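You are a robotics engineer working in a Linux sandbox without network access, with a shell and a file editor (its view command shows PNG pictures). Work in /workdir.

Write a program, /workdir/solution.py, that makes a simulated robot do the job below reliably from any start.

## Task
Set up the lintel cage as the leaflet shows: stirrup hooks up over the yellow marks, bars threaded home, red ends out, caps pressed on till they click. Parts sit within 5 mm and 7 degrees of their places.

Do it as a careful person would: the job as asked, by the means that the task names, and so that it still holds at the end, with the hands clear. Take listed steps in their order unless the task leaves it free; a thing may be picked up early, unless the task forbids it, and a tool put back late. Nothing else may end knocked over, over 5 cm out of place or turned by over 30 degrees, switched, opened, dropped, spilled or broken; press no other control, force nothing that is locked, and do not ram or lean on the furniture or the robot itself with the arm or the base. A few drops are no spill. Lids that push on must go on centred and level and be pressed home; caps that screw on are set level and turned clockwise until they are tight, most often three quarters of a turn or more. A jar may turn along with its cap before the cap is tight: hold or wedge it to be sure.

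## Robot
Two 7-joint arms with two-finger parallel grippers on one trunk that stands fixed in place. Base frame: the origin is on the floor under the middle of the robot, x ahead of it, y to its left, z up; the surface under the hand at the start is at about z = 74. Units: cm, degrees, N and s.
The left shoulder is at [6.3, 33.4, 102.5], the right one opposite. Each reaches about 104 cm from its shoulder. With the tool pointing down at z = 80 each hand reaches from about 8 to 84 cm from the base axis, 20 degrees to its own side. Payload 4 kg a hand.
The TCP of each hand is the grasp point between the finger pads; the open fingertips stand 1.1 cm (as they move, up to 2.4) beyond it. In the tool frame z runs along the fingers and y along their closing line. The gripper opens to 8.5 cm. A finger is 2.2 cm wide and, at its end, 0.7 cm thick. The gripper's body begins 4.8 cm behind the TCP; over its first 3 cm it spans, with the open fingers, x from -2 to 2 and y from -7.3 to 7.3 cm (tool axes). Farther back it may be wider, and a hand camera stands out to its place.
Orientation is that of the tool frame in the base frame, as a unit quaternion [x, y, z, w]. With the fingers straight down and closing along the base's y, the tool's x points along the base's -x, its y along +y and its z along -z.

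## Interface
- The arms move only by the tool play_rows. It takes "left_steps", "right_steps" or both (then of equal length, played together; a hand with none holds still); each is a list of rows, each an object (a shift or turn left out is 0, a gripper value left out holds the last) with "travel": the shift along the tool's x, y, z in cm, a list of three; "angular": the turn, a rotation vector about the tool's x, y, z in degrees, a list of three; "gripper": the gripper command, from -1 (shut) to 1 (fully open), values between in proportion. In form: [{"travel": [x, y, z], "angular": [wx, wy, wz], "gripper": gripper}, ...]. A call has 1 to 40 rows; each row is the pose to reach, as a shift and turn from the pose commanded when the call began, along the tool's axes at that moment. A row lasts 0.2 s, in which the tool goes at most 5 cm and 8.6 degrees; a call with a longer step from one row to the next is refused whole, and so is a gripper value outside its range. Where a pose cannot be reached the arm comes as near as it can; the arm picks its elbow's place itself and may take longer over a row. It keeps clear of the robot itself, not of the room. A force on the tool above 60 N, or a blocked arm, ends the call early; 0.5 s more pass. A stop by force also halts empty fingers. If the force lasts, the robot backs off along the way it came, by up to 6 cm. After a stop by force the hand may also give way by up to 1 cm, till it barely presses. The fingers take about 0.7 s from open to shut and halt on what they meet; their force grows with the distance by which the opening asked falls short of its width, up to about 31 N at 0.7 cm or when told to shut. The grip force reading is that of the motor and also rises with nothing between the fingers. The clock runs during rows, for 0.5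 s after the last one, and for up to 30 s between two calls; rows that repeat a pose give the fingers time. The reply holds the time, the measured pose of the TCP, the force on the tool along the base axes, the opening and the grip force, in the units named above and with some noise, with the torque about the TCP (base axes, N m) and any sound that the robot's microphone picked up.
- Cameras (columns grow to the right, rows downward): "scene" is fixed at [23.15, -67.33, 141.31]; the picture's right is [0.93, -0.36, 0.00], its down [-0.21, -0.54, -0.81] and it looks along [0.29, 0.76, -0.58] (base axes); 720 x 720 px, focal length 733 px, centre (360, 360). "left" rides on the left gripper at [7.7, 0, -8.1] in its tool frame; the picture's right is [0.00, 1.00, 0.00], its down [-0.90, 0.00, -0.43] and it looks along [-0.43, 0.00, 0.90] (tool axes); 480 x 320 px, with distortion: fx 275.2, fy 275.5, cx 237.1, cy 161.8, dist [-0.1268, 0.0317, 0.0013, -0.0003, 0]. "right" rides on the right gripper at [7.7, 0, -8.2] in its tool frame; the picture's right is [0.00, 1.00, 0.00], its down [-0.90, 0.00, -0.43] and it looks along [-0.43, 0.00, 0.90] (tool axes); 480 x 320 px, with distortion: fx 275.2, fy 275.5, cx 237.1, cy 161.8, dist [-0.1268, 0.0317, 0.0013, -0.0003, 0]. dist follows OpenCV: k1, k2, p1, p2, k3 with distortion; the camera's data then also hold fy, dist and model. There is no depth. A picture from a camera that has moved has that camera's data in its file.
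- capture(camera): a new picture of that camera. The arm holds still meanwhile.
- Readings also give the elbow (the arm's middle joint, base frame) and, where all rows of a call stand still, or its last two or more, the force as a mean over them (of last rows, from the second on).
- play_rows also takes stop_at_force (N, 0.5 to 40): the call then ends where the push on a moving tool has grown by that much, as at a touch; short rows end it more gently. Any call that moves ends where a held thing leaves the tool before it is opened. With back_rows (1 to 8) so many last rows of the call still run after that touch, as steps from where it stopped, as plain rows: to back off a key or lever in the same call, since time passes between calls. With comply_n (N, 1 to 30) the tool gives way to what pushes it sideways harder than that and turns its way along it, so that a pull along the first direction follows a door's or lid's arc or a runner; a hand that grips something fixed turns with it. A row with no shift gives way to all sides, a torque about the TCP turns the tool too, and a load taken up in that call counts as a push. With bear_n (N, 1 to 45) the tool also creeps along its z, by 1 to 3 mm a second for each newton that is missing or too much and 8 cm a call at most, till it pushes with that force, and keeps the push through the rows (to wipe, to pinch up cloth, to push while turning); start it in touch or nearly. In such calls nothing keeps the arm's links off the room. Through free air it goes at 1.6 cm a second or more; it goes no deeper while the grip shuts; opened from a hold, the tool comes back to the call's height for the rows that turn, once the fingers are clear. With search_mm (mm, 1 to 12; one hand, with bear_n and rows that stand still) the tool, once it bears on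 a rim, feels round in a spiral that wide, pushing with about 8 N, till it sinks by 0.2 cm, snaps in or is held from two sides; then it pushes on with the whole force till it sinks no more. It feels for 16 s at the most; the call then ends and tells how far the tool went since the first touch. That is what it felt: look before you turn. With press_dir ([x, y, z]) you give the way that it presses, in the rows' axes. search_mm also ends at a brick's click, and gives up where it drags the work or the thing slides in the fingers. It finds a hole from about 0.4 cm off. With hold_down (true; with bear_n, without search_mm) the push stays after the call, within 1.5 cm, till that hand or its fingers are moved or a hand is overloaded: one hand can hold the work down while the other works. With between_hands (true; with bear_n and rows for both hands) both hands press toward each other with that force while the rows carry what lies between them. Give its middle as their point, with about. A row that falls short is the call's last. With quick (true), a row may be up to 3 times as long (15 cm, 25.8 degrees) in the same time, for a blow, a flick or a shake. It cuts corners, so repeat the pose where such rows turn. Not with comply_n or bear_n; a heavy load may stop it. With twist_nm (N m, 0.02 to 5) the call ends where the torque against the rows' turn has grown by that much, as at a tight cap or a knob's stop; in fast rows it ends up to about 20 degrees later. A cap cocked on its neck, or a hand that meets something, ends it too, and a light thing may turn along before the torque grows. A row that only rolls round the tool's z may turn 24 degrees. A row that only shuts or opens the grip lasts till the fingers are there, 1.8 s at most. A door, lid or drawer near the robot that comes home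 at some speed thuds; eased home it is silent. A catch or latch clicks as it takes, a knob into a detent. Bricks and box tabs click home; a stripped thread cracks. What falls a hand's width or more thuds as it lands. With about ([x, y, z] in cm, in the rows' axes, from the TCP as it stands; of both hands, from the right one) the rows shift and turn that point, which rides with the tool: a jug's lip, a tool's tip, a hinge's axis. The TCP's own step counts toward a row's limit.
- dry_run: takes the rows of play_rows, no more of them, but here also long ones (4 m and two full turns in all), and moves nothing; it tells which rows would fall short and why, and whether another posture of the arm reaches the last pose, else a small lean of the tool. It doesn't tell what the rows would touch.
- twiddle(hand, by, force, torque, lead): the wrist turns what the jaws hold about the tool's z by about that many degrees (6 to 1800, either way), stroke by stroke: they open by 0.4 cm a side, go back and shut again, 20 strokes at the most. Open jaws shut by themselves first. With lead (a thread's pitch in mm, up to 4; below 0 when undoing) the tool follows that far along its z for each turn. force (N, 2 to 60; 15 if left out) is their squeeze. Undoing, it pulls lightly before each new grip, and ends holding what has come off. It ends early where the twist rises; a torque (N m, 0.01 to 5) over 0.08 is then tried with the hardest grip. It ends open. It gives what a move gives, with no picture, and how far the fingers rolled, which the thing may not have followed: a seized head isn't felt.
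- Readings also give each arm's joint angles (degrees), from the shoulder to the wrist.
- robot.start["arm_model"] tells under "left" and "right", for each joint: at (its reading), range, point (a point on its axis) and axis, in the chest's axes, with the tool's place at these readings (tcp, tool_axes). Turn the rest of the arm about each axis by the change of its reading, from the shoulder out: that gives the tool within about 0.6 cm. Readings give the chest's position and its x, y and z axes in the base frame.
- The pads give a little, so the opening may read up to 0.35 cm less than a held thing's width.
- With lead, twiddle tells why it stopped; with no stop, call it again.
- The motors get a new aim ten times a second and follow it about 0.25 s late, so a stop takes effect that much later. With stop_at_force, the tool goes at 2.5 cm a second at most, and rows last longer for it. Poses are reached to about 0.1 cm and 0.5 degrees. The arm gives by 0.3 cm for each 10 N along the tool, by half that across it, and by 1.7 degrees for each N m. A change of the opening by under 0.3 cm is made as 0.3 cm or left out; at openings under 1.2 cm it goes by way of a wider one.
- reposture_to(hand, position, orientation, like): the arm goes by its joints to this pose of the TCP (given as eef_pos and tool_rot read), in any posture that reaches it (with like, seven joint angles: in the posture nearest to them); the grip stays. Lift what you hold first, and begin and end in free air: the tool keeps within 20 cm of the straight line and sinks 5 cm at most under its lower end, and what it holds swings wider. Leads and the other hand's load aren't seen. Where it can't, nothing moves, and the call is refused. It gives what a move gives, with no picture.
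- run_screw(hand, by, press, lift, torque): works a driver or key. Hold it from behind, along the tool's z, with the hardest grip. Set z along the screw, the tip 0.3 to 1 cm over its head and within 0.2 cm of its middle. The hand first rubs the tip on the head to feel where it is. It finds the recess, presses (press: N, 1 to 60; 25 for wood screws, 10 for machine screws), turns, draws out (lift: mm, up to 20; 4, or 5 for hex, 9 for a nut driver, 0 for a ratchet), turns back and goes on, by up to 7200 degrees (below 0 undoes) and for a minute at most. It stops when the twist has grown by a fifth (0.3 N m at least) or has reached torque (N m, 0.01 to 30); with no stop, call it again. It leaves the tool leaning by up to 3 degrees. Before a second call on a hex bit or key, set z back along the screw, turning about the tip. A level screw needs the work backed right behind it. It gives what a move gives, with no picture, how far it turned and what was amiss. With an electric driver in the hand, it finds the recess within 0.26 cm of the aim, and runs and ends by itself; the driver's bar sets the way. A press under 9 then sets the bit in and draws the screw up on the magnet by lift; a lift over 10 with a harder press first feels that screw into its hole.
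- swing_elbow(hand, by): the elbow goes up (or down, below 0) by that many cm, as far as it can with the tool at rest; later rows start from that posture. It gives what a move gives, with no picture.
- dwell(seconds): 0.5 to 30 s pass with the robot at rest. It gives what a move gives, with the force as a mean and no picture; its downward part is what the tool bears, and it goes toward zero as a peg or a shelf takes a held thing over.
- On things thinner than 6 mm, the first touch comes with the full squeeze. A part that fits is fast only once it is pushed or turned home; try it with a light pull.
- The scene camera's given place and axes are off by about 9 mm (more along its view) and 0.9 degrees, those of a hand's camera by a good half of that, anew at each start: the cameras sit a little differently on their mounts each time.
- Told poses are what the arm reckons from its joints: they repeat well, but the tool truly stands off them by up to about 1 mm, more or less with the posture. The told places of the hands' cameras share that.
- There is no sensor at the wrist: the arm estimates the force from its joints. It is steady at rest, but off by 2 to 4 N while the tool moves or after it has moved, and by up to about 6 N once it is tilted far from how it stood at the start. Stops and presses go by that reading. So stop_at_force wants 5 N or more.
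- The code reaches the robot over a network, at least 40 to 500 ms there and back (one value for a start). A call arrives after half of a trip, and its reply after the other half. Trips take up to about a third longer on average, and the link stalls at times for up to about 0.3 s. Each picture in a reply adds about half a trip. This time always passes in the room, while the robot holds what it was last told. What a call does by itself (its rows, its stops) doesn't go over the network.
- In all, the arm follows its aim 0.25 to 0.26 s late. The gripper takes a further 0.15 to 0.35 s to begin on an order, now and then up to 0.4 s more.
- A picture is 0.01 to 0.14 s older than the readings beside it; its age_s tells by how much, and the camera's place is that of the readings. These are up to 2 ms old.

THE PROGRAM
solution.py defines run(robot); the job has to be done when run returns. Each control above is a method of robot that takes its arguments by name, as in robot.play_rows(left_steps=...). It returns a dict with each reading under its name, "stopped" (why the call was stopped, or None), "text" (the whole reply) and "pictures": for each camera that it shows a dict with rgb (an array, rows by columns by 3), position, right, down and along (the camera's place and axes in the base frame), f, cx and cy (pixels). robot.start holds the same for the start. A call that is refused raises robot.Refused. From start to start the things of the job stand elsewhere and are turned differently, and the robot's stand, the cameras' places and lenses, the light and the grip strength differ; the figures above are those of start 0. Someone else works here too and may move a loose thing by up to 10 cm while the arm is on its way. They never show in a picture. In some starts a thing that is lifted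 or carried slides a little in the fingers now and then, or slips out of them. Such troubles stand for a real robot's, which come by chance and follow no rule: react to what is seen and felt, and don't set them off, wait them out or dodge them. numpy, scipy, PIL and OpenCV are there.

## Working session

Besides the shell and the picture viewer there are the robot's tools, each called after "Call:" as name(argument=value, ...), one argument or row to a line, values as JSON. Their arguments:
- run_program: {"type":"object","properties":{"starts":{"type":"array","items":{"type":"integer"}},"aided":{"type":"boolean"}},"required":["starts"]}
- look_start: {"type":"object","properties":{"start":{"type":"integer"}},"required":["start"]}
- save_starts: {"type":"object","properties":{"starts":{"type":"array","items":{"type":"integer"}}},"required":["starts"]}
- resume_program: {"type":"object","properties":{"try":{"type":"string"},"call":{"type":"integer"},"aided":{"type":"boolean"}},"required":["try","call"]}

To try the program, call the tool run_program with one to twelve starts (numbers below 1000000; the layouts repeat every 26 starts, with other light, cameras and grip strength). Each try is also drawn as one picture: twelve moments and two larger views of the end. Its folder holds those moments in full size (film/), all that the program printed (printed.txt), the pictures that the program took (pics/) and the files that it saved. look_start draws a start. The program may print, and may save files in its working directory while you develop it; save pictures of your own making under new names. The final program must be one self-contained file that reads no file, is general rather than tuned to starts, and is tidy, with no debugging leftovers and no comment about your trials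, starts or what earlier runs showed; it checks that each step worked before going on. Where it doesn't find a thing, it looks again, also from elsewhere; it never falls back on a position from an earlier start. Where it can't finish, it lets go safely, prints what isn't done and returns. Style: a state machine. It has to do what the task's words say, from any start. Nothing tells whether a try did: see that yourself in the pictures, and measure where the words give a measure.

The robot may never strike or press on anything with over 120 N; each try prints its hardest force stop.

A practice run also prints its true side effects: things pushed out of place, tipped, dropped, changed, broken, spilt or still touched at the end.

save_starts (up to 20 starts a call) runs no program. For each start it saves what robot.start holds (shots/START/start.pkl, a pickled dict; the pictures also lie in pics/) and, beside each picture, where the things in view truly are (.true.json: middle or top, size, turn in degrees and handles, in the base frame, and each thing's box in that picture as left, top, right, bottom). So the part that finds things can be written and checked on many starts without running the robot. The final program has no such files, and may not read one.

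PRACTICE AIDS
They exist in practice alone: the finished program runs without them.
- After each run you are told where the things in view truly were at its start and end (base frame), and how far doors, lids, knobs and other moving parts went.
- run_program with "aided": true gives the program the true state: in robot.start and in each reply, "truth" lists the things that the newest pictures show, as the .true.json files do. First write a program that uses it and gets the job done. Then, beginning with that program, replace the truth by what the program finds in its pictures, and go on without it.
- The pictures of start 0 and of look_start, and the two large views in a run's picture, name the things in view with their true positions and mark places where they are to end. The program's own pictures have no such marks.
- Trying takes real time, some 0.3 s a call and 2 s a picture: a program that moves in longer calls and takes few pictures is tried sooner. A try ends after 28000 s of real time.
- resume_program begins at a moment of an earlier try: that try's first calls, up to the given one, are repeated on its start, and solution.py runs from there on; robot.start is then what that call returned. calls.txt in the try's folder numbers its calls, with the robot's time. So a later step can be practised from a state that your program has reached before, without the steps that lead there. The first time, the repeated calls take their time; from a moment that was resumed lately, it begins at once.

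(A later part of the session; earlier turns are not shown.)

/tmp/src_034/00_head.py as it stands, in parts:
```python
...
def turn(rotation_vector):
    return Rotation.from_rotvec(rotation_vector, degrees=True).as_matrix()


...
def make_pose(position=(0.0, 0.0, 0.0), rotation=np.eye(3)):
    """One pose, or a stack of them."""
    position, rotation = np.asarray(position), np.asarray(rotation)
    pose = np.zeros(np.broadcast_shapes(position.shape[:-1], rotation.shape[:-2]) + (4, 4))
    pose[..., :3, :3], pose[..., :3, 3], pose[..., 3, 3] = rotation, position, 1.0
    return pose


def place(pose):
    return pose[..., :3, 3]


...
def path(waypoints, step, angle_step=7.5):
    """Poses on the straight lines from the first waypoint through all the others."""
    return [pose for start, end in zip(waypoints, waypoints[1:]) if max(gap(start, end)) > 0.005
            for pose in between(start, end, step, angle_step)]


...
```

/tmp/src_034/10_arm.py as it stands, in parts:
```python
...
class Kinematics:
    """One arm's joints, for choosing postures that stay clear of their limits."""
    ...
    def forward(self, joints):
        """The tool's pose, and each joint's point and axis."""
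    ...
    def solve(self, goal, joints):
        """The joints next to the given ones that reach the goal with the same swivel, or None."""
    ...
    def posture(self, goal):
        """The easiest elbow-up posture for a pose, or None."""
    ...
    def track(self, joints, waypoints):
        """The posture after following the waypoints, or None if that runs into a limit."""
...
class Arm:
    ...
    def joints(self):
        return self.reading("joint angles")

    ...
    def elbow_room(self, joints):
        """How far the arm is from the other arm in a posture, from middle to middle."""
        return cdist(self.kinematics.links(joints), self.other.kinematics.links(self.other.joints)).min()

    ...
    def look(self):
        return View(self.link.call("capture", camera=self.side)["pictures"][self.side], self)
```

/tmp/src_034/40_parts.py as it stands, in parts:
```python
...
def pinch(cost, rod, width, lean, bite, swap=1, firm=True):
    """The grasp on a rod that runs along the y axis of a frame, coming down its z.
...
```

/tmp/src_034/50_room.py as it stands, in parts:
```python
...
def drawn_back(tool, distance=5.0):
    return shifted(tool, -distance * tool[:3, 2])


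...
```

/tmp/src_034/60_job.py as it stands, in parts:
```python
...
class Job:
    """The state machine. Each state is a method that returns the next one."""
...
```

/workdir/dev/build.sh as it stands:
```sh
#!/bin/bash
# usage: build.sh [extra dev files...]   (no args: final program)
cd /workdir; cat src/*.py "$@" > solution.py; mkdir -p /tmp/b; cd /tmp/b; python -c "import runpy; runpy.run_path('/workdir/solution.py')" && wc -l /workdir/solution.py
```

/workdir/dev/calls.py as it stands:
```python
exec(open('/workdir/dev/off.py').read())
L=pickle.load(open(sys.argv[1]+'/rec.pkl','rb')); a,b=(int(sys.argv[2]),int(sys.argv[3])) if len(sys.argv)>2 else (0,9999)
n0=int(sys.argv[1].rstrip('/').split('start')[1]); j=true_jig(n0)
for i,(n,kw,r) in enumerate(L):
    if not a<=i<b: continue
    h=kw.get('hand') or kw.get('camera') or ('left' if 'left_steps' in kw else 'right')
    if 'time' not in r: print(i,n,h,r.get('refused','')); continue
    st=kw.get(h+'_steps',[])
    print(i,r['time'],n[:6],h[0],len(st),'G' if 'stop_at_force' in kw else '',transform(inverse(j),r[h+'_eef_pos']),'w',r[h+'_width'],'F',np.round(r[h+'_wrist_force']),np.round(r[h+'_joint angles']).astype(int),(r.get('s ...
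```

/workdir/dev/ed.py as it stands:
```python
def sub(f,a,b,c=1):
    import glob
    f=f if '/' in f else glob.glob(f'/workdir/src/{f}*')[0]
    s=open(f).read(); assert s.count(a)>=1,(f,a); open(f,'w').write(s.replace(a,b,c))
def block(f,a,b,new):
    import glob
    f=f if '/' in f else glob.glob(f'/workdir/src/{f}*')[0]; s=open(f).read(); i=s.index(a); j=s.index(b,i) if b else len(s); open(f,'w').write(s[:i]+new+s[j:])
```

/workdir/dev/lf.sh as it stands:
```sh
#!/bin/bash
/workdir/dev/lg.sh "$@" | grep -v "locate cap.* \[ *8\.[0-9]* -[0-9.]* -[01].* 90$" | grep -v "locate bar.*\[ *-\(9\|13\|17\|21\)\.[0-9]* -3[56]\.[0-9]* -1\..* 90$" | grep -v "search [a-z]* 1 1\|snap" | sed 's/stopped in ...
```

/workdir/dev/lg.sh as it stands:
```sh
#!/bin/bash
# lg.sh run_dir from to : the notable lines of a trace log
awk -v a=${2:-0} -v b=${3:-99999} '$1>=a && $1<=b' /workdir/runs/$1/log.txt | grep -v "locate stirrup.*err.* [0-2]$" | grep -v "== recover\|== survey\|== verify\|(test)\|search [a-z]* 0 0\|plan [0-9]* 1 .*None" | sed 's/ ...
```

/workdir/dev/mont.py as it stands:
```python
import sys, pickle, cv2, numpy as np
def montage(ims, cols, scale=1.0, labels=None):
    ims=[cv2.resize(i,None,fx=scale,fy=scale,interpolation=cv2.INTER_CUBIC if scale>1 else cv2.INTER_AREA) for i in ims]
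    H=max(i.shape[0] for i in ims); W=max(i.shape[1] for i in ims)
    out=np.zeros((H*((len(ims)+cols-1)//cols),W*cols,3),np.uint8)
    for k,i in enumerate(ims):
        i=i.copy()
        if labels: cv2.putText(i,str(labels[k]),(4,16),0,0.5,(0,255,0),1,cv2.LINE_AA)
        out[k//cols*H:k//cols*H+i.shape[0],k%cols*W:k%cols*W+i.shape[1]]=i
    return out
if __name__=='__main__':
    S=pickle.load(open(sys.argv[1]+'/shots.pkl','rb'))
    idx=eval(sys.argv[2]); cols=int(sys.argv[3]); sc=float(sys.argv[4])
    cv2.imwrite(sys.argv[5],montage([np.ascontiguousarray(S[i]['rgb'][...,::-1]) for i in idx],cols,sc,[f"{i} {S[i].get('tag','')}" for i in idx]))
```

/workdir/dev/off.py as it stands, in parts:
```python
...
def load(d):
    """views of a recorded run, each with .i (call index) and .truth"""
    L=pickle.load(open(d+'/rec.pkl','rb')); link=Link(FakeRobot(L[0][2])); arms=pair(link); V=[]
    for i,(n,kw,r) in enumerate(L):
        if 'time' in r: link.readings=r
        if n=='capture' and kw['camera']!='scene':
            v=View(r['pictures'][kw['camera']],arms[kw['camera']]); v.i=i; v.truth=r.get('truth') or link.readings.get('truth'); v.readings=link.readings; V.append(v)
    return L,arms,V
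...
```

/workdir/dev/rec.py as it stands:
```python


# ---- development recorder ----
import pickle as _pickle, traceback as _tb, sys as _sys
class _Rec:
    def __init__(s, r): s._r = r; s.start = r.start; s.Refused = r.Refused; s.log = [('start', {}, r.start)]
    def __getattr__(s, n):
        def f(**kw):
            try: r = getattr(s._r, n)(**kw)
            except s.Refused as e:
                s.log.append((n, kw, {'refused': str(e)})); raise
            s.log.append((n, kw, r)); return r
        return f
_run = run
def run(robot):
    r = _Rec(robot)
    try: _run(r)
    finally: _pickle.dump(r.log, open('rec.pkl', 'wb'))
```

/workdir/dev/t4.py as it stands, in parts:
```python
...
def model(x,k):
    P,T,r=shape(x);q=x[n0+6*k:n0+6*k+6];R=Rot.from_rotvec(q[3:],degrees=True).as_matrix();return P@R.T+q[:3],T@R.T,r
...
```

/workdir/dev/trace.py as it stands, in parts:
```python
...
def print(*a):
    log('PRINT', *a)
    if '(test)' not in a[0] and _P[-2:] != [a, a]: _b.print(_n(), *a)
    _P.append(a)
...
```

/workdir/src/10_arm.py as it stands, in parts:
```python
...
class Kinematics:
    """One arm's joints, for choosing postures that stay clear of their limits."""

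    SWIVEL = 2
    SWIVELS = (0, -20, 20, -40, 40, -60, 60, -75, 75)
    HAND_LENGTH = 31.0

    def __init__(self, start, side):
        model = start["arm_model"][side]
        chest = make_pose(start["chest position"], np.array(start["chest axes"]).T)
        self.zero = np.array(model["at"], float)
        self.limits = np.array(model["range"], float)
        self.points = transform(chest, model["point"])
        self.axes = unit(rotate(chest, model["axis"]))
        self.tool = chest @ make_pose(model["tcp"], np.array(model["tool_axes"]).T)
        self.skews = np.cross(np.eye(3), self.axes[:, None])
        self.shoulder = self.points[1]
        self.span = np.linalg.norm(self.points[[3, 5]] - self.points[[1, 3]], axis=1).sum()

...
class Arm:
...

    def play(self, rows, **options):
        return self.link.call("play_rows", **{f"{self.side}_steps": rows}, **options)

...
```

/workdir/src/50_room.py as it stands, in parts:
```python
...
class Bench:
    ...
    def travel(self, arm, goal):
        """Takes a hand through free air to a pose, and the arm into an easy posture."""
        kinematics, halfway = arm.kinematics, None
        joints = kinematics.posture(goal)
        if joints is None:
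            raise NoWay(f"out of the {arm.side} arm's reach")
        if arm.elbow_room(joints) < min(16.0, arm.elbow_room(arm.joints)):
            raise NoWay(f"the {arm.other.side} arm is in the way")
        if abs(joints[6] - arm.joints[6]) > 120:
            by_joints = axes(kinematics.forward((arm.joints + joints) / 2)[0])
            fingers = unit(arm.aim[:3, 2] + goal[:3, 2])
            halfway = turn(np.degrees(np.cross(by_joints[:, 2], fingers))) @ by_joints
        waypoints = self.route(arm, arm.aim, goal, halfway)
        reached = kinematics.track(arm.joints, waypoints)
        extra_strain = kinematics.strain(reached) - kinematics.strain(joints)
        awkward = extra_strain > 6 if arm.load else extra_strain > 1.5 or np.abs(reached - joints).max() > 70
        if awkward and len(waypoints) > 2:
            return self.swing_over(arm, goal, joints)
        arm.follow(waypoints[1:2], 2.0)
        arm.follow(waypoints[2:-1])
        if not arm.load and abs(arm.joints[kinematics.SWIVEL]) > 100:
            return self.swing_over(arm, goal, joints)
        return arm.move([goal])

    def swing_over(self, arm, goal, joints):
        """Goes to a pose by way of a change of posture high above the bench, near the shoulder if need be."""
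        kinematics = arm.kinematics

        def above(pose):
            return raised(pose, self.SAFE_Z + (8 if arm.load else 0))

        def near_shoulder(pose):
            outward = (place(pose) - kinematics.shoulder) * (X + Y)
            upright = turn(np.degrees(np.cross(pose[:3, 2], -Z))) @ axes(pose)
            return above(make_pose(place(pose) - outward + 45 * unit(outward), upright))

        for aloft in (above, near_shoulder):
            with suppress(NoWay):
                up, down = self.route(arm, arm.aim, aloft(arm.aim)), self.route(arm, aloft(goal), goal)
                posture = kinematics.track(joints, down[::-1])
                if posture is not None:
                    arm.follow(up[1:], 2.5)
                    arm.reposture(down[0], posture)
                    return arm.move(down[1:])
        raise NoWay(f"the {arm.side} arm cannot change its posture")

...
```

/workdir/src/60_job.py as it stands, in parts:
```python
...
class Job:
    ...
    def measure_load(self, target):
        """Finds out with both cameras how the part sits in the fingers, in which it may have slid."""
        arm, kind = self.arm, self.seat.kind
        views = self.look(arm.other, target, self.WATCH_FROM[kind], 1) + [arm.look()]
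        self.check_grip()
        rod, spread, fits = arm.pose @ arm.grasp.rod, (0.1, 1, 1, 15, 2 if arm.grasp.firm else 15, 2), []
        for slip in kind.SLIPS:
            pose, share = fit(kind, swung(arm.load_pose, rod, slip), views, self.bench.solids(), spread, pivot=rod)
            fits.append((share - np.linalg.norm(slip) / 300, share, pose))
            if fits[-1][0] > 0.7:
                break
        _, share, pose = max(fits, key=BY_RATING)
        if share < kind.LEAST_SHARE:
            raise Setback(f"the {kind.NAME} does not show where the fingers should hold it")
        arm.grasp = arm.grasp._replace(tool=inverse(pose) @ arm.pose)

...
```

Call:
run_program(
  starts=[124,129],
  aided=true,
)

```text
start 124: the program ran to its end; ended at 830 s after 370 calls; force stops 0; side effects: none; picture: runs/035_start124/film.png
truly, at the start (base frame, cm): lintel stirrup middle [39.1, 30.5, 80.3], turned -89.0 degrees; lintel stirrup middle [39.2, 25.5, 80.3], turned -89.0 degrees; lintel stirrup middle [39.2, 20.5, 80.3], turned -89.0 degrees; lintel stirrup middle [39.3, 15.5, 80.3], turned -89.0 degrees; lintel stirrup middle [39.3, 10.5, 80.3], turned -89.0 degrees; red-ended bar middle [35.7, -18.4, 76.1], turned -179.0 degrees; red-ended bar middle [39.5, -18.4, 76.1], turned 1.0 degrees; red-ended bar middle [43.5, -18.3, 76.1], turned 1.0 degrees; red-ended bar middle [47.7, -18.3, 76.1], turned -179.0 degrees; mushroom cap middle [65.5, -11.1, 76.4], turned 176.0 degrees; mushroom cap middle [65.6, -18.9, 76.4], turned 176.0 degrees; mushroom cap middle [65.7, -26.7, 76.4], turned 176.0 degrees; mushroom cap middle [65.8, -34.5, 76.4], turned 176.0 degrees
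truly, at the end (base frame, cm): lintel stirrup middle [39.1, 30.5, 80.3], turned -89.0 degrees; lintel stirrup middle [39.2, 25.5, 80.3], turned -89.0 degrees; lintel stirrup middle [39.2, 20.5, 80.3], turned -89.0 degrees; lintel stirrup middle [39.3, 15.5, 80.3], turned -89.0 degrees; lintel stirrup middle [39.3, 10.5, 80.3], turned -89.0 degrees; red-ended bar middle [53.7, 15.1, 87.0], turned -179.0 degrees; red-ended bar middle [59.9, 15.1, 87.0], turned 1.0 degrees; red-ended bar middle [53.7, 15.1, 78.8], turned 1.0 degrees; red-ended bar middle [59.9, 15.1, 78.8], turned -179.0 degrees; mushroom cap middle [65.5, -11.1, 76.4], turned 176.0 degrees; mushroom cap middle [65.6, -18.9, 76.4], turned 176.0 degrees; mushroom cap middle [65.7, -26.7, 76.4], turned 176.0 degrees; mushroom cap middle [65.8, -34.5, 76.4], turned 176.0 degrees
92 thread_bar: stopped in row 5 (right hand): the held thing left the tool
370 The cage is set up.

start 129: the program ran to its end; ended at 616 s after 309 calls; force stops 0; side effects: none; picture: runs/035_start129/film.png
truly, at the start (base frame, cm): lintel stirrup middle [36.8, 42.6, 80.3], turned -87.0 degrees; lintel stirrup middle [37.0, 37.6, 80.3], turned -87.0 degrees; lintel stirrup middle [37.2, 32.6, 80.3], turned -87.0 degrees; lintel stirrup middle [37.5, 27.6, 80.3], turned -87.0 degrees; lintel stirrup middle [37.7, 22.6, 80.3], turned -87.0 degrees; red-ended bar middle [35.2, -6.4, 76.1], turned -177.0 degrees; red-ended bar middle [39.0, -6.2, 76.1], turned 3.0 degrees; red-ended bar middle [43.0, -6.0, 76.1], turned 3.0 degrees; red-ended bar middle [47.2, -5.8, 76.1], turned -177.0 degrees; mushroom cap middle [64.7, 2.1, 76.4], turned 179.0 degrees; mushroom cap middle [65.1, -5.7,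 76.4], turned 179.0 degrees; mushroom cap middle [65.5, -13.5, 76.4], turned 179.0 degrees; mushroom cap middle [65.8, -21.3, 76.4], turned 179.0 degrees
truly, at the end (base frame, cm): lintel stirrup middle [36.8, 42.6, 80.3], turned -87.0 degrees; lintel stirrup middle [37.0, 37.6, 80.3], turned -87.0 degrees; lintel stirrup middle [37.2, 32.6, 80.3], turned -87.0 degrees; lintel stirrup middle [37.5, 27.6, 80.3], turned -87.0 degrees; lintel stirrup middle [37.7, 22.6, 80.3], turned -87.0 degrees; red-ended bar middle [51.9, 27.7, 87.0], turned -177.0 degrees; red-ended bar middle [58.1, 28.0, 87.0], turned 3.0 degrees; red-ended bar middle [51.9, 27.7, 78.8], turned 3.0 degrees; red-ended bar middle [58.1, 28.0, 78.8], turned -177.0 degrees; mushroom cap middle [64.7, 2.1, 76.4], turned 179.0 degrees; mushroom cap middle [65.1, -5.7, 76.4], turned 179.0 degrees; mushroom cap middle [65.5, -13.5, 76.4], turned 179.0 degrees; mushroom cap middle [65.8, -21.3, 76.4], turned 179.0 degrees
235 lay_down: stopped (right hand): the arm was blocked (forearm on the other arm)
309 The cage is set up.
```

```bash
cd /workdir && grep elbow runs/035_start124/log.txt | cut -c1-120; grep elbow runs/035_start129/log.txt | tail -8 | cut -c1-120; dev/lf.sh 035_start129 60 400; python dev/calls.py runs/035_start129 225 242 | cut -c1-230
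```

```text
39 elbow 1 [ -3.1  27.6   8.7 126.9 -50.7  45.2 -35.6] [0.   0.23]
40 elbow 2 [ -3.5  26.9   8.5 128.7 -51.2  44.4 -34.4] [0.05 0.13]
41 elbow 3 [ -4.   26.1   8.4 130.5 -51.8  43.7 -33.2] [0.04 0.06]
42 elbow 4 [ -4.4  25.5   8.2 132.3 -52.3  43.  -32. ] [0.04 0.13]
43 elbow 5 [ -4.7  24.6   8.1 133.9 -52.6  42.5 -31. ] [0.1  0.16]
44 elbow 6 [ -5.2  24.    8.  135.6 -53.1  41.9 -29.7] [0.08 0.23]
45 elbow 7 [ -5.8  23.3   7.9 137.2 -53.7  41.3 -28.4] [0.06 0.13]
46 elbow 8 [ -6.3  22.6   7.8 139.  -54.3  40.7 -27. ] [0.05 0.16]
47 elbow 9 [ -6.8  22.    7.7 140.7 -54.8  40.1 -25.6] [0.07 0.23]
48 elbow 10 [ -7.4  21.5   7.6 142.3 -55.5  39.5 -24.1] [0.03 0.13]
49 elbow 11 [ -8.   20.8   7.6 144.1 -56.1  38.9 -22.6] [0.04 0.13]
50 elbow 12 [-26.6  21.2 -15.3 144.9 -49.9  31.6 -30.6] [0.08 0.21]
51 elbow 13 [ -66.1   57.4  -87.   145.2   57.    34.1 -152.7] [0.14 0.06]
52 elbow 14 out of the right arm's reach
48 elbow 7 [-13.   28.4 -34.4 135.1 -46.8  18.6 -60. ] [0.08 0.15]
49 elbow 8 [-13.9  28.2 -36.2 136.8 -48.3  17.1 -59. ] [0.06 0.13]
50 elbow 9 [-14.9  28.  -38.1 138.4 -49.9  15.6 -57.9] [0.07 0.13]
51 elbow 10 [-16.   28.  -40.4 140.  -51.7  13.9 -56.8] [0.06 0.09]
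52 elbow 11 [-17.2  28.2 -42.9 141.6 -53.5  12.2 -55.8] [0.04 0.13]
53 elbow 12 [-18.5  28.4 -45.7 143.2 -55.4  10.2 -54.8] [0.05 0.13]
54 elbow 13 [-20.1  28.9 -48.8 144.7 -57.2   7.9 -53.9] [0.09 0.13]
55 elbow 14 out of the right arm's reach
72 search bar 4 4 views 6
72 search cap 4 4 views 6
89 search stirrup 5 5 views 6
89 == pick lower far bar
94 == thread_bar lower far bar
100 load [0.78] 1 change [ 0.04 -0.49 -0.05 0.15 -0.02 0.16] err [ 0.08 -0.25 -0.01] 90
104 let go [ 3.13 -16.17 1.24 0.03 -0.06 0.05] F [-1.69 -1.82 -1.7 ] err [ 0.06 -0.18 0.02] 90
106 == pick lower far bar
108 locate bar [0.69] [ 3.14 -16.04 1.22 -0.19 0. 0.17] err [ 0.07 -0.15 0. ] 90
111 == thread_bar lower far bar
112 ! guard 30 F [-1.5 -2.5 0.5]
113 let go [ 3.16 -2.88 1.1 -0.45 0.1 0.01] F [-1.3 -4.14 0.4 ] err [ 0.05 -0.11 -0.13] 90
117 locate bar [0.71] [ 3.29 -2.67 1.18 -0.45 0. -0.7 ] err [ 0.18 0.1 -0.05] 90
117 == pick lower near bar
122 == thread_bar lower near bar
128 load [0.72] 11 change [-0. -0.55 -0.03 -0.23 -0. 0.26] err [ 0.03 -0.16 0.05] 90
132 let go [ -3.17 -16.16 1.3 -0.01 0.08 0.27] F [-1.82 -2.41 -2.1 ] err [ 0.07 -0.18 0.08] 90
134 == pick lower near bar
136 locate bar [0.71] [ -3.12 -16.05 1.27 0.05 0. 0.37] err [ 0.02 -0.07 0.05] 90
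139 == thread_bar lower near bar
140 ! guard 30 F [-1.7 -2.4 1.7]
141 let go [-3.02 -2.73 1.19 -0.2 0.08 -0.25] F [-2.16 -5.2 2.5 ] err [ 0.08 0.03 -0.03] 90
145 locate bar [0.51] [-3.01 -2.68 1.11 -0.62 0.01 -0.42] err [ 0.08 0.09 -0.11] 90
145 plan 326 2 cpu 0.2 [2.38 0.5 3.2 ] [-0. -0. 1.6] [-0. -0. -1.]
145 == pick upper far bar
150 == lift upper far bar
156 load [0.73] 1 change [ 0.06 -0.17 0.09 0.04 -0.31 0.06] err [0.02 0.2 0.07] 90
156 == lay_down upper far bar
161 load [0.8] 1 change [ 0.02 -0.02 -0.07 0.03 0.92 0.24] err [0.05 0.08 0.04] 90
163 let go [ -9.46 -35.79 -1.53 0.18 0.04 0.11] F [ 1.04 -1.35 -1.3 ] err [ 0.05 0.11 -0.03] 90
183 == pick upper far bar
188 == thread_bar upper far bar
194 load [0.69] 11 change [ 0. 0.24 -0.07 -0.17 -0.01 0.26] err [ 0.07 0.55 -0.11] 90
198 let go [ 3.18 -15.27 9.56 -0.04 -0.23 -0.15] F [-1.81 -2.21 -3.1 ] err [ 0. 0.53 -0.05] 90
200 == pick upper far bar
202 locate bar [0.97] [ 3.12 -15.38 9.41 0.22 0.01 0.01] err [ 0.04 0.41 -0.01] 90
205 == thread_bar upper far bar
206 ! guard 30 F [-3. -2.2 0.4]
207 let go [ 3.16 -2.23 9.71 0.48 0.18 -0.05] F [-2.74 -4.87 -0.8 ] err [0.05 0.55 0.18] 90
211 locate bar [0.68] [ 3.08 -2.55 9.61 0.3 0.01 -0.03] err [-0.03 0.23 0.18] 90
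211 plan 326 2 cpu 0.2 [2.69 0.09 3.2 ] [0. 0.52 1.43] [ 0.02 -0.34 -0.94]
211 == pick upper near bar
218 == lift upper near bar
226 load [0.78] 1 change [ 0.03 -0.36 -0.14 0.16 -0.2 0.4 ] err [-0.01 -0.02 -0.15] 90
226 == lay_down upper near bar
232 load [0.85] 1 change [-0. 0.08 -0.55 6.56 2.67 -0.79] err [ 0.05 0.09 -0.63] 90
235 ! stopped (right hand): the arm was blocked (forearm on the ot None F [-0.1 -0.9 -1. ]
235 PRINT lay_down: stopped (right hand): the arm was blocked (forearm on the other arm)
235 == lay_down upper near bar
242 load [0.74] 11 change [ 0.01 -0.36 -0.05 -6.99 -0.49 -0.22] err [-0. -0.38 -0.78] 83
246 load [0.81] 1 change [-0.02 0.11 -0.44 5.22 2.1 0.35] err [-0. -0.12 -1.22] 90
250 load [0.74] 1 change [ 0.01 -0.15 0.21 -3.95 -0.87 -0.27] err [ 0.07 -0.41 -0.97] 85
252 let go [ -9.6 -35.84 -1.58 0.14 -0.04 -0.03] F [ 0.08 -0.5 -0.3 ] err [ 0.09 -0.35 -0.98] 89
275 == pick upper near bar
280 == thread_bar upper near bar
286 load [0.76] 1 change [-0.01 -0.5 -0.01 0.48 -0. 0.3 ] err [ 0.01 -0.19 -0.01] 90
290 let go [ -3.16 -16.01 9.54 -0.16 -0.19 0.14] F [-1.83 -0.61 -2. ] err [-0.03 -0.22 0.02] 90
292 == pick upper near bar
294 locate bar [0.73] [ -3.11 -15.89 9.51 -0.21 0. 0.24] err [ 0.02 -0.1 0.09] 90
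297 == thread_bar upper near bar
298 ! guard 29 F [-2.7 -2.9 2.7]
299 let go [-3.07 -2.8 9.73 0.47 -0.13 -0.13] F [-2.67 -5.48 1.8 ] err [ 0.02 -0.02 0.3 ] 90
303 locate bar [0.75] [-3.16 -2.76 9.53 -0.24 0.02 0.01] err [-0.07 0.02 0.1 ] 90
303 == finish None
309 PRINT The cage is set up.
225 capture left 
226 capture right 
227 458.8 play_r r 4  [ -9.45 -34.78   6.13] w 0.97 F [-1. -2. -0.] [  65   52   40   80  -15   68 -114]  
228 459.6 play_r r 1  [ -9.45 -34.87   4.65] w 0.97 F [ 0. -1. -2.] [  64   53   40   80  -15   67 -115]  
229 461.1 play_r l 2  [-38.19 -23.89  28.59] w 8.53 F [-2.  1.  0.] [ 80   6 -41 125  54  83 155]  
230 reposture_to left it found no way there; nothing moved
231 462.0 play_r l 8  [-37.9  -24.77  28.49] w 8.53 F [-1.  2.  3.] [ 77   6 -40 123  52  80 160]  
232 capture right 
233 463.1 play_r r 1  [ -9.61 -34.68   5.08] w 0.97 F [-0. -0. -2.] [  69   56   43   78  -12   69 -119]  
234 464.2 play_r l 1  [-37.89 -24.79  28.51] w 8.53 F [0. 2. 3.] [ 77   5 -40 123  52  80 160]  
235 469.0 repost l 0  [-39.   -11.27  23.85] w 8.53 F [ 1.  4. -0.] [  9   7 -47 113   1  85 164] stopped (right hand): the arm was blocked (forearm 
236 470.3 dwell r 0  [ -9.08 -35.89   4.9 ] w 0.97 F [-0. -1. -1.] [  68   56   43   78  -11   70 -119]  
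237 471.3 play_r r 2  [ -9.67 -34.83   5.05] w 0.97 F [-0. -1. -2.] [  67   55   39   78   -8   69 -122]  
238 472.5 play_r l 2  [-39.07 -11.23  28.55] w 8.53 F [-0.  2.  0.] [  7   3 -47 106  -1  94 168]  
239 476.5 repost l 0  [-14.45 -11.11  28.48] w 8.53 F [-2.  1.  2.] [-66  48 -76 110 -22  57 148]  
240 477.9 play_r l 4  [-14.52 -11.21  20.71] w 8.53 F [-2.  0.  0.] [-63  56 -70 115 -18  48 153]  
241 capture left 
```

```bash
cd /workdir && dev/lf.sh 035_start124 70 400 | grep "==\|plan\|PRINT"; cat dev/show.py dev/calls.py
```

```text
85 == pick lower far bar
90 == thread_bar lower far bar
92 PRINT thread_bar: stopped in row 5 (right hand): the held thing left the tool
112 plan 326 1 cpu 0.1 [2.75 0. 3.2 ] [-0. -0. 2.] [-0. -0. -1.]
112 == pick lower far bar
118 == lift lower far bar
125 == lay_down lower far bar
152 == pick lower far bar
159 == thread_bar lower far bar
172 == pick lower far bar
177 == thread_bar lower far bar
183 == pick lower near bar
188 == thread_bar lower near bar
200 == pick lower near bar
205 == thread_bar lower near bar
211 plan 326 2 cpu 1.1 [2.88 0.84 2.6 ] [-0. 0.67 1.83] [ 0. -0.34 -0.94]
211 == pick upper far bar
220 == lift upper far bar
230 == lay_down upper far bar
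265 == pick upper far bar
272 == thread_bar upper far bar
284 == pick upper far bar
289 == thread_bar upper far bar
295 plan 326 2 cpu 1.2 [2.69 1.27 3.2 ] [0. 0.52 1.43] [ 0.01 -0.34 -0.94]
295 == pick upper near bar
302 == lift upper near bar
309 == lay_down upper near bar
332 == pick upper near bar
338 == thread_bar upper near bar
350 == pick upper near bar
355 == thread_bar upper near bar
365 == finish None
370 PRINT The cage is set up.
# show.py run_dir call... : montage of those captures -> v/s.png, with the truth of loose parts
exec(open('/workdir/dev/off.py').read())
d=sys.argv[1]; L=pickle.load(open(d+'/rec.pkl','rb')); j=true_jig(int(d.rstrip('/').split('start')[1])); ims=[]
for i in map(int,sys.argv[2:]):
    n,kw,r=L[i]
    if n!='capture': print(i,n); continue
    ims.append(np.ascontiguousarray(np.uint8(r['pictures'][kw['camera']]['rgb'])[...,::-1])); cv2.putText(ims[-1],str(i),(5,20),0,.6,(0,255,255),2)
    print(i,[(t['name'][-7:],transform(inverse(j),t['centre']).round(1).tolist(),t['tilt']) for t in r.get('truth',[]) if 'stirrup' in t['name'] and t['tilt']>3])
while len(ims)%2 and len(ims)>1: ims.append(0*ims[0])
cv2.imwrite('/workdir/v/s.png',np.vstack([np.hstack(ims[k:k+2]) for k in range(0,len(ims),2)]))
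exec(open('/workdir/dev/off.py').read())
L=pickle.load(open(sys.argv[1]+'/rec.pkl','rb')); a,b=(int(sys.argv[2]),int(sys.argv[3])) if len(sys.argv)>2 else (0,9999)
n0=int(sys.argv[1].rstrip('/').split('start')[1]); j=true_jig(n0)
for i,(n,kw,r) in enumerate(L):
    if not a<=i<b: continue
    h=kw.get('hand') or kw.get('camera') or ('left' if 'left_steps' in kw else 'right')
    if 'time' not in r: print(i,n,h,r.get('refused','')); continue
    st=kw.get(h+'_steps',[])
    print(i,r['time'],n[:6],h[0],len(st),'G' if 'stop_at_force' in kw else '',transform(inverse(j),r[h+'_eef_pos']),'w',r[h+'_width'],'F',np.round(r[h+'_wrist_force']),np.round(r[h+'_joint angles']).astype(int),(r.get('stopped') or '')[:50],r.get('heard',''))
```

```bash
cd /workdir && grep -l "other arm\|blocked" runs/*/log.txt runs/*/printed.txt 2>/dev/null | head -20; grep -h "blocked" runs/0[23]*/printed.txt | cut -c1-120 | sed 's/^[0-9]* //; s/row [0-9]*/row N/' | sort | uniq -c; ls runs/*/rec.pkl | wc -l; cat > dev/q11.py <<'EOF'
# room between the arms during repostures and moves
exec(open('/workdir/dev/off.py').read())
def links(k,j,tip):
    pose,p,_=k.forward(j); p=np.r_[p,[place(drawn_back(pose,8))]]
    return np.linspace(p[[1,3,5]],p[[3,5,7 if tip else 6]],12).reshape(-1,3)
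for d in sorted(sum((glob.glob(f'/workdir/runs/{p}*') for p in sys.argv[1:]),[])):
    if not os.path.exists(d+'/rec.pkl'): continue
    L=pickle.load(open(d+'/rec.pkl','rb')); K={h:Kinematics(L[0][2],h) for h in('left','right')}; prev=L[0][2]; R={'reposture_to':[],'play_rows':[]}; ref=0
    for i,(n,kw,r) in enumerate(L):
        if n in R:
            h=kw.get('hand') or ('left' if 'left_steps' in kw else 'right'); o='left' if h=='right' else 'right'
            a=np.array(prev[h+'_joint angles']); b=np.array(kw['like'] if 'time' not in r or (n[0]=='r' and r['stopped']) else r[h+'_joint angles']) if 'time' in r or 'like' in kw else a
            m=[round(min(cdist(links(K[h],a+s*(b-a),t),links(K[o],np.array(prev[o+'_joint angles']),t)).min() for s in (np.linspace(0,1,15) if n[0]=='r' else (.5,1))),1) for t in(1,0)]
            R[n].append((*map(float,m),i,h[0],'REF' if 'time' not in r else 'STOP' if r['stopped'] and 'block' in r['stopped'] else ''))
        if 'time' in r: prev=r
    print(d[14:],len(R['reposture_to']),*sorted(R['reposture_to'])[:3],'|',*sorted(R['play_rows'])[:1])
    del L
EOF
timeout 550 python dev/q11.py 031 032 035 028 029
```

```text
runs/018_start2/log.txt
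runs/025_start12/log.txt
runs/025_start7/log.txt
runs/029_start8/log.txt
runs/035_start129/log.txt
runs/009_start6/printed.txt
runs/010_start6/printed.txt
runs/025_start12/printed.txt
runs/025_start7/printed.txt
runs/029_start8/printed.txt
runs/035_start129/printed.txt
      1 lay_down: stopped (right hand): the arm was blocked (forearm on the other arm)
      7 lay_down: stopped in row N (right hand): the arm was blocked
      8 set_down: stopped in row N (right hand): the arm was blocked
      1 survey: stopped in row N (left hand): the arm was blocked (hand on something outside)
99
028_start0 70 (24.0, 24.0, 178, 'l', '') (24.0, 24.0, 413, 'l', '') (24.0, 24.0, 501, 'l', '') | (18.6, 18.8, 1112, 'l', '')
028_start14 16 (20.9, 23.7, 314, 'l', '') (25.2, 29.1, 361, 'l', '') (33.9, 33.9, 206, 'l', '') | (18.9, 21.6, 190, 'l', '')
028_start15 29 (19.6, 22.2, 146, 'l', '') (28.7, 32.5, 408, 'l', '') (31.2, 38.9, 104, 'l', '') | (17.4, 20.2, 318, 'r', '')
028_start16 15 (34.1, 34.1, 22, 'r', '') (35.3, 35.3, 8, 'l', '') (35.4, 35.4, 4, 'l', '') | (25.3, 28.5, 98, 'r', '')
028_start20 64 (21.0, 21.0, 1027, 'l', '') (21.1, 21.1, 307, 'l', '') (21.1, 21.1, 418, 'l', '') | (17.8, 21.0, 111, 'l', '')
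028_start4 12 (20.5, 23.5, 106, 'l', '') (26.5, 26.5, 7, 'l', '') (29.9, 34.0, 147, 'l', '') | (17.9, 21.3, 285, 'l', '')
028_start8 23 (18.1, 20.8, 140, 'l', '') (21.4, 21.4, 408, 'l', '') (21.8, 24.3, 419, 'l', '') | (13.6, 17.0, 147, 'l', '')
028_start9 23 (18.0, 20.8, 187, 'l', '') (21.0, 23.8, 397, 'l', '') (22.8, 25.5, 108, 'l', 'REF') | (16.7, 19.8, 194, 'l', '')
029_start8 13 (1.0, 1.0, 191, 'r', 'REF') (11.7, 11.7, 194, 'l', 'REF') (14.0, 14.0, 184, 'l', '') | (11.7, 11.7, 193, 'l', '')
031_start106 8 (20.0, 22.7, 78, 'l', '') (21.0, 23.8, 114, 'l', '') (23.7, 25.9, 342, 'l', '') | (18.4, 21.8, 138, 'l', '')
031_start108 6 (20.3, 23.1, 83, 'l', '') (31.4, 33.2, 351, 'l', '') (35.3, 35.3, 7, 'l', '') | (17.5, 22.5, 332, 'r', '')
031_start109 9 (20.1, 22.9, 81, 'l', '') (21.0, 23.9, 116, 'l', '') (23.6, 26.0, 342, 'l', '') | (18.1, 21.5, 140, 'l', '')
031_start110 10 (19.9, 22.6, 82, 'l', '') (20.9, 23.9, 117, 'l', '') (23.7, 23.7, 338, 'l', '') | (17.9, 21.3, 141, 'l', '')
031_start111 9 (20.4, 23.4, 119, 'l', '') (23.4, 23.7, 86, 'l', '') (23.7, 27.9, 340, 'l', '') | (18.4, 21.8, 136, 'l', '')
031_start115 9 (22.4, 24.6, 80, 'l', '') (25.0, 28.3, 360, 'l', '') (25.1, 27.5, 115, 'l', '') | (17.8, 21.0, 139, 'l', '')
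031_start117 6 (22.5, 24.9, 87, 'l', '') (25.2, 27.7, 123, 'l', '') (26.6, 29.3, 110, 'l', '') | (17.4, 22.4, 341, 'r', '')
031_start121 8 (20.0, 22.8, 87, 'l', '') (28.3, 29.2, 361, 'l', '') (34.4, 34.4, 8, 'l', '') | (17.4, 22.3, 344, 'r', '')
032_start112 10 (17.1, 19.7, 142, 'l', '') (21.1, 24.0, 228, 'l', '') (34.0, 34.0, 256, 'l', '') | (18.0, 20.0, 146, 'l', '')
032_start113 14 (20.7, 20.7, 345, 'r', '') (21.2, 21.2, 387, 'r', '') (21.6, 21.6, 301, 'r', '') | (16.3, 19.1, 298, 'l', '')
032_start114 23 (27.7, 31.1, 433, 'l', '') (33.4, 33.4, 447, 'r', '') (34.0, 34.0, 306, 'l', 'REF') | (15.8, 19.3, 108, 'r', '')
032_start116 9 (17.1, 20.1, 109, 'l', '') (21.0, 23.8, 202, 'l', '') (35.2, 35.2, 4, 'l', '') | (14.6, 17.3, 326, 'l', '')
032_start118 20 (2.8, 7.5, 267, 'r', '') (4.9, 10.1, 258, 'r', '') (34.8, 34.8, 4, 'l', '') | (15.4, 18.4, 266, 'r', '')
032_start119 87 (19.6, 22.5, 130, 'l', '') (23.6, 23.6, 909, 'l', '') (25.2, 29.1, 633, 'l', '') | (16.7, 20.1, 918, 'r', '')
032_start120 72 (17.8, 20.5, 108, 'l', '') (19.9, 23.9, 334, 'l', '') (21.0, 21.0, 867, 'l', '') | (15.9, 19.0, 118, 'l', '')
032_start122 20 (21.0, 23.7, 283, 'l', '') (25.5, 26.0, 126, 'r', '') (30.8, 35.8, 96, 'l', '') | (16.0, 19.2, 277, 'l', '')
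035_start124 27 (10.9, 10.9, 226, 'l', 'REF') (11.2, 11.2, 227, 'l', 'REF') (11.2, 11.2, 228, 'l', '') | (11.2, 11.2, 225, 'l', '')
035_start129 21 (0.9, 1.7, 220, 'l', 'REF') (1.2, 0.9, 222, 'l', 'REF') (3.7, 3.7, 235, 'l', 'STOP') | (9.7, 9.8, 237, 'r', '')
```

```bash
cd /workdir && cat > /tmp/e.py <<'EOF'
exec(open('/workdir/dev/ed.py').read())
sub('10','''    SWIVEL = 2
''','''    SWIVEL, ELBOW = 2, 3
''')
sub('10','''        self.limits = np.array(model["range"], float)
''','''        self.limits = np.array(model["range"], float)
        # The elbow's bend follows from the reach alone, so it needs less of a margin than the other joints.
        self.limits[self.ELBOW, 1] += 5
''')
sub('10','''    def play(self, rows, **options):
''','''    def brushes(self, start, end):
        """Whether the arm comes too near to the other one on its way from one posture to another."""
        return min(map(self.elbow_room, np.linspace(start, end, 15))) < min(14.0, self.elbow_room(start) - 0.5)

    def play(self, rows, **options):
''')
sub('50','''        if awkward and len(waypoints) > 2:
''','''        if len(waypoints) > 2 and (awkward or arm.brushes(arm.joints, reached)):
''')
sub('50','''                posture = kinematics.track(joints, down[::-1])
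                if posture is not None:
''','''                start, posture = kinematics.track(arm.joints, up), kinematics.track(joints, down[::-1])
                if posture is not None and not arm.brushes(arm.joints if start is None else start, posture):
''')
sub('60','''        views = self.look(arm.other, target, self.WATCH_FROM[kind], 1) + [arm.look()]
''','''        views = (self.look(arm.other, target, self.WATCH_FROM[kind], 1) or [arm.other.look()]) + [arm.look()]
''')
EOF
python /tmp/e.py && dev/build.sh && timeout 550 python dev/q8.py | tail -8; cat dev/q9.py
```

```text
1975 /workdir/solution.py
73.5 16.6 -5.5 24/7 18/1 23/6 10/6 20/3 20/5 7/5 24/11 14/11 1/6 2/12 28/4 6/4 32/10 12/10 3/4 2/10
72 26 -6 19/2 20/4 20/3 20/4 19/2 23/5 9/5 27/11 15/11 6/6 6/11 31/3 7/3 34/9 13/9 5/4 3/10
68.8 28.4 2.5 23/6 23/8 23/6 22/6 21/4 17/2 4/2 21/8 10/8 10/2 11/8 25/0 3/0 29/6 9/6 11/1 10/6
63 28 7 29/12 29/13 28/11 27/11 25/8 18/4 6/4 23/10 12/10 10/5 0/11 26/3 4/3 30/9 10/9 1/3 1/9
52 30.5 2.8 32/16 33/29 28/10 32/28 30/14 33/16 20/16 37/22 26/22 15/17 16/23 41/14 18/14 !34/X 24/20 16/15 14/21
54.5 17.7 0 30/13 29/25 28/11 31/16 29/13 33/20 21/20 37/26 27/26 13/20 15/26 41/18 19/18 !34/X 25/24 16/18 16/24
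58 26.6 -4.4 32/15 32/17 33/16 32/16 31/14 35/17 21/17 39/22 27/22 17/18 18/23 43/15 19/15 !34/X 25/20 17/16 16/21
57 16 -6 32/16 32/16 31/14 29/14 27/11 37/22 24/22 41/28 30/28 17/22 19/28 !30/X 22/20 !33/X 28/25 19/20 19/26
# feasible viewpoints per layout, and their least shoulder angle
exec(open('/workdir/dev/replay.py').read())
job,V,L=replay('runs/031_start106',58,'pick')
SIGHTS={'left':((-9, (-22, -6, 19)), (-9, (6, 14, 24)), (0, (-14, 18, 24)),(9, (-22, 0, 16)), (9, (-6, -18, 19)), (9, (8, -12, 22))),'right':((8, (-14, -22, 22)), (6, (0, -26, 24)), (-6, (-24, -4, 19)),(-8, (0, -10, 24)), (-16, (-14, -20, 18)), (-16, (2, -22, 17)))}
R=dict(job.link.readings); job.link.readings=R
def put(arm,pose):
    q=arm.kinematics.posture(pose); R[arm.side+'_eef_pos']=place(pose); R[arm.side+'_tool_rot']=Rotation.from_matrix(axes(pose)).as_quat(); R[arm.side+'_joint angles']=q; return q
def tries(arm,pairs):
    o=[]
    for t,off in pairs:
        try: o.append(str(round(put(arm,job.bench.viewpoint(arm,t+rotate(j,off),t))[1])))
        except NoWay: o.append('x')
    return ','.join(o)
for n in (25,3,20,7,8,15,11,2):
    j=true_jig(n); job.set_jig(j); out=[]
    for arm in (job.left,job.right):
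        pk=[round(put(a,make_pose(transform(j,job.PARKING[a.side]),tool_axes(180 if a is job.left else 90)))[1]) for a in (arm,arm.other)]
        out+=[pk[0],tries(arm,[(transform(j,(0,y,4)),o) for y,o in SIGHTS[arm.side]])]
        c,k=((-16,3,0),1) if arm is job.left else ((-6,-38,0),1.2)
        out+=[tries(arm,[(transform(j,c),np.multiply(o,k)) for o in job.ALL_ROUND]),'|']
    print(n,*out)
```

```bash
cd /workdir && cat > dev/q12.py <<'EOF'
exec(open('/workdir/dev/off.py').read())
S=pickle.load(open('shots/20/start.pkl','rb')); k=Kinematics(S,'right')
for x,y,a in [(56.8,17.7,.6),(55.5,17.7,0),(54.5,17.7,0),(58,26.6,-4.4),(52,30.5,2.8),(57,16,-6)]:
    j=make_pose((x,y,77.5),turn(a*Z))
    for lean in (30,22,15):
        t=j@make_pose((-21.5,-35.9,-1.4))@pinch(0,make_pose(-4.2*Y),1.0,lean,1.5).tool
        k.limits[3,1]=170
        q=k.posture(drawn_back(t)); print(x,y,a,lean,q,k.solve(t,q))
EOF
python dev/q12.py
```

```text
56.8 17.7 0.6 30 [-15.69  31.3    0.   131.74 -51.13  38.05 -27.02] [-11.16  38.88   0.   133.76 -66.65  32.21 -13.52]
56.8 17.7 0.6 22 [ -7.06  26.88   0.   132.54 -44.91  31.73 -41.45] [ -3.49  35.2    0.   134.48 -62.74  24.85 -25.18]
56.8 17.7 0.6 15 [  1.21  24.39   0.   132.25 -34.25  27.38 -59.48] [  3.69  33.02   0.   134.21 -52.26  19.07 -42.51]
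55.5 17.7 0 30 [-16.3   30.3    0.   135.17 -53.73  36.55 -23.78] [-11.46  38.49   0.   137.21 -71.61  31.07  -8.05]
55.5 17.7 0 22 [ -7.08  25.66   0.   135.85 -47.85  30.11 -38.7 ] [ -3.26  34.63   0.   137.85 -69.12  23.59 -19.08]
55.5 17.7 0 15 [ 17.36  23.59  20.   135.98 -48.36  31.32 -44.97] [ 19.39  33.14  20.   138.   -70.62  27.43 -24.28]
54.5 17.7 0 30 [-16.88  29.83   0.   136.9  -54.73  35.91 -21.88] [-11.85  38.43   0.   139.02 -73.91  30.61  -4.9 ]
54.5 17.7 0 22 [ -7.34  25.1    0.   137.59 -49.12  29.43 -36.91] [ -3.38  34.38   0.   139.65 -72.43  23.09 -15.34]
54.5 17.7 0 15 [ 17.5   22.86  20.   137.71 -49.35  30.48 -43.77] [ 19.57  32.79  20.   139.79 -73.29  26.88 -21.38]
58 26.6 -4.4 30 [  5.6   29.04   0.   140.41 -81.54  29.85 -21.23] [  10.88   38.32    0.    140.52 -103.3    29.71   -2.27]
58 26.6 -4.4 22 [ 30.74  25.78  20.   137.79 -72.    31.16 -40.19] [ 33.83  35.51  20.   138.27 -92.39  31.72 -22.41]
58 26.6 -4.4 15 [ 38.85  24.46  20.   133.96 -54.98  26.79 -64.79] [ 40.5   33.77  20.   134.87 -78.41  24.6  -43.1 ]
52 30.5 2.8 30 [  7.58  29.63   0.   137.82 -73.5   31.31 -24.63] [ 12.69  38.42   0.   138.26 -94.18  29.58  -6.58]
52 30.5 2.8 22 [ 32.44  26.46  20.   135.98 -67.52  33.05 -39.56] [ 35.56  35.77  20.   136.7  -86.82  32.58 -22.8 ]
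52 30.5 2.8 15 [ 40.6   24.95  20.   132.83 -52.83  28.54 -61.77] [ 42.34  34.02  20.   133.9  -74.55  25.77 -41.77]
57 16 -6 30 [-17.29  28.43   0.   143.33 -65.75  32.53 -15.14] [-11.44  38.49   0.   145.17 -90.92  29.85   7.34]
57 16 -6 22 [ -6.26  23.32   0.   143.   -59.46  25.78 -32.94] [ -1.78  33.98   0.   144.85 -91.31  21.94  -3.13]
57 16 -6 15 [ 19.76  21.05  20.   142.04 -55.4   26.99 -45.23] [ 21.87  32.13  20.   144.01 -84.94  25.3  -17.27]
```

```bash
cd /workdir && cat > dev/near.py <<'EOF'

# ---- development: bars only, with a smaller elbow range ----
_mj = Job.measure_jig
def measure_jig(s):
    r = _mj(s)
    s.seats = [seat for seat in s.seats if seat.kind is Bar]
    s.right.kinematics.limits[3, 1] = 134
    return r
Job.measure_jig = measure_jig
EOF
dev/build.sh dev/trace.py dev/near.py dev/rec.py; rm -f runs/0[01]*/rec.pkl.bak; df -h /workdir | tail -1
```

```text
2053 /workdir/solution.py
/dev/vda        252G   11G   71G  13% /
```

Call:
run_program(
  starts=[124,129],
  aided=true,
)

```text
start 124: the program ran to its end; ended at 628 s after 278 calls; force stops 0; side effects: none; picture: runs/036_start124/film.png
truly, at the start (base frame, cm): lintel stirrup middle [39.1, 30.5, 80.3], turned -89.0 degrees; lintel stirrup middle [39.2, 25.5, 80.3], turned -89.0 degrees; lintel stirrup middle [39.2, 20.5, 80.3], turned -89.0 degrees; lintel stirrup middle [39.3, 15.5, 80.3], turned -89.0 degrees; lintel stirrup middle [39.3, 10.5, 80.3], turned -89.0 degrees; red-ended bar middle [35.7, -18.4, 76.1], turned -179.0 degrees; red-ended bar middle [39.5, -18.4, 76.1], turned 1.0 degrees; red-ended bar middle [43.5, -18.3, 76.1], turned 1.0 degrees; red-ended bar middle [47.7, -18.3, 76.1], turned -179.0 degrees; mushroom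 cap middle [65.5, -11.1, 76.4], turned 176.0 degrees; mushroom cap middle [65.6, -18.9, 76.4], turned 176.0 degrees; mushroom cap middle [65.7, -26.7, 76.4], turned 176.0 degrees; mushroom cap middle [65.8, -34.5, 76.4], turned 176.0 degrees
truly, at the end (base frame, cm): lintel stirrup middle [39.1, 30.5, 80.3], turned -89.0 degrees; lintel stirrup middle [39.2, 25.5, 80.3], turned -89.0 degrees; lintel stirrup middle [39.2, 20.5, 80.3], turned -89.0 degrees; lintel stirrup middle [39.3, 15.5, 80.3], turned -89.0 degrees; lintel stirrup middle [39.3, 10.5, 80.3], turned -89.0 degrees; red-ended bar middle [53.7, 15.1, 87.0], turned -179.0 degrees; red-ended bar middle [59.9, 15.1, 87.0], turned 1.0 degrees; red-ended bar middle [53.7, 15.1, 78.8], turned 1.0 degrees; red-ended bar middle [59.9, 15.1, 78.8], turned -179.0 degrees; mushroom cap middle [65.5, -11.1, 76.4], turned 176.0 degrees; mushroom cap middle [65.6, -18.9, 76.4], turned 176.0 degrees; mushroom cap middle [65.7, -26.7, 76.4], turned 176.0 degrees; mushroom cap middle [65.8, -34.5, 76.4], turned 176.0 degrees
278 The cage is set up.

start 129: the program ran to its end; ended at 489 s after 217 calls; force stops 0; side effects: none; picture: runs/036_start129/film.png
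truly, at the start (base frame, cm): lintel stirrup middle [36.8, 42.6, 80.3], turned -87.0 degrees; lintel stirrup middle [37.0, 37.6, 80.3], turned -87.0 degrees; lintel stirrup middle [37.2, 32.6, 80.3], turned -87.0 degrees; lintel stirrup middle [37.5, 27.6, 80.3], turned -87.0 degrees; lintel stirrup middle [37.7, 22.6, 80.3], turned -87.0 degrees; red-ended bar middle [35.2, -6.4, 76.1], turned -177.0 degrees; red-ended bar middle [39.0, -6.2, 76.1], turned 3.0 degrees; red-ended bar middle [43.0, -6.0, 76.1], turned 3.0 degrees; red-ended bar middle [47.2, -5.8, 76.1], turned -177.0 degrees; mushroom cap middle [64.7, 2.1, 76.4], turned 179.0 degrees; mushroom cap middle [65.1, -5.7, 76.4], turned 179.0 degrees; mushroom cap middle [65.5, -13.5, 76.4], turned 179.0 degrees; mushroom cap middle [65.8, -21.3, 76.4], turned 179.0 degrees
truly, at the end (base frame, cm): lintel stirrup middle [36.8, 42.6, 80.3], turned -87.0 degrees; lintel stirrup middle [37.0, 37.6, 80.3], turned -87.0 degrees; lintel stirrup middle [37.2, 32.6, 80.3], turned -87.0 degrees; lintel stirrup middle [37.5, 27.6, 80.3], turned -87.0 degrees; lintel stirrup middle [37.7, 22.6, 80.3], turned -87.0 degrees; red-ended bar middle [47.2, -5.9, 76.1], turned -177.0 degrees; red-ended bar middle [58.1, 28.0, 87.0], turned 3.0 degrees; red-ended bar middle [51.9, 27.7, 78.8], turned 3.0 degrees; red-ended bar middle [58.1, 28.0, 78.8], turned -177.0 degrees; mushroom cap middle [64.7, 2.1, 76.4], turned 179.0 degrees; mushroom cap middle [65.1, -5.7, 76.4], turned 179.0 degrees; mushroom cap middle [65.5, -13.5, 76.4], turned 179.0 degrees; mushroom cap middle [65.8, -21.3, 76.4], turned 179.0 degrees
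211 survey: out of the left arm's reach
211 survey: out of the left arm's reach
217 Not done: upper near bar
```

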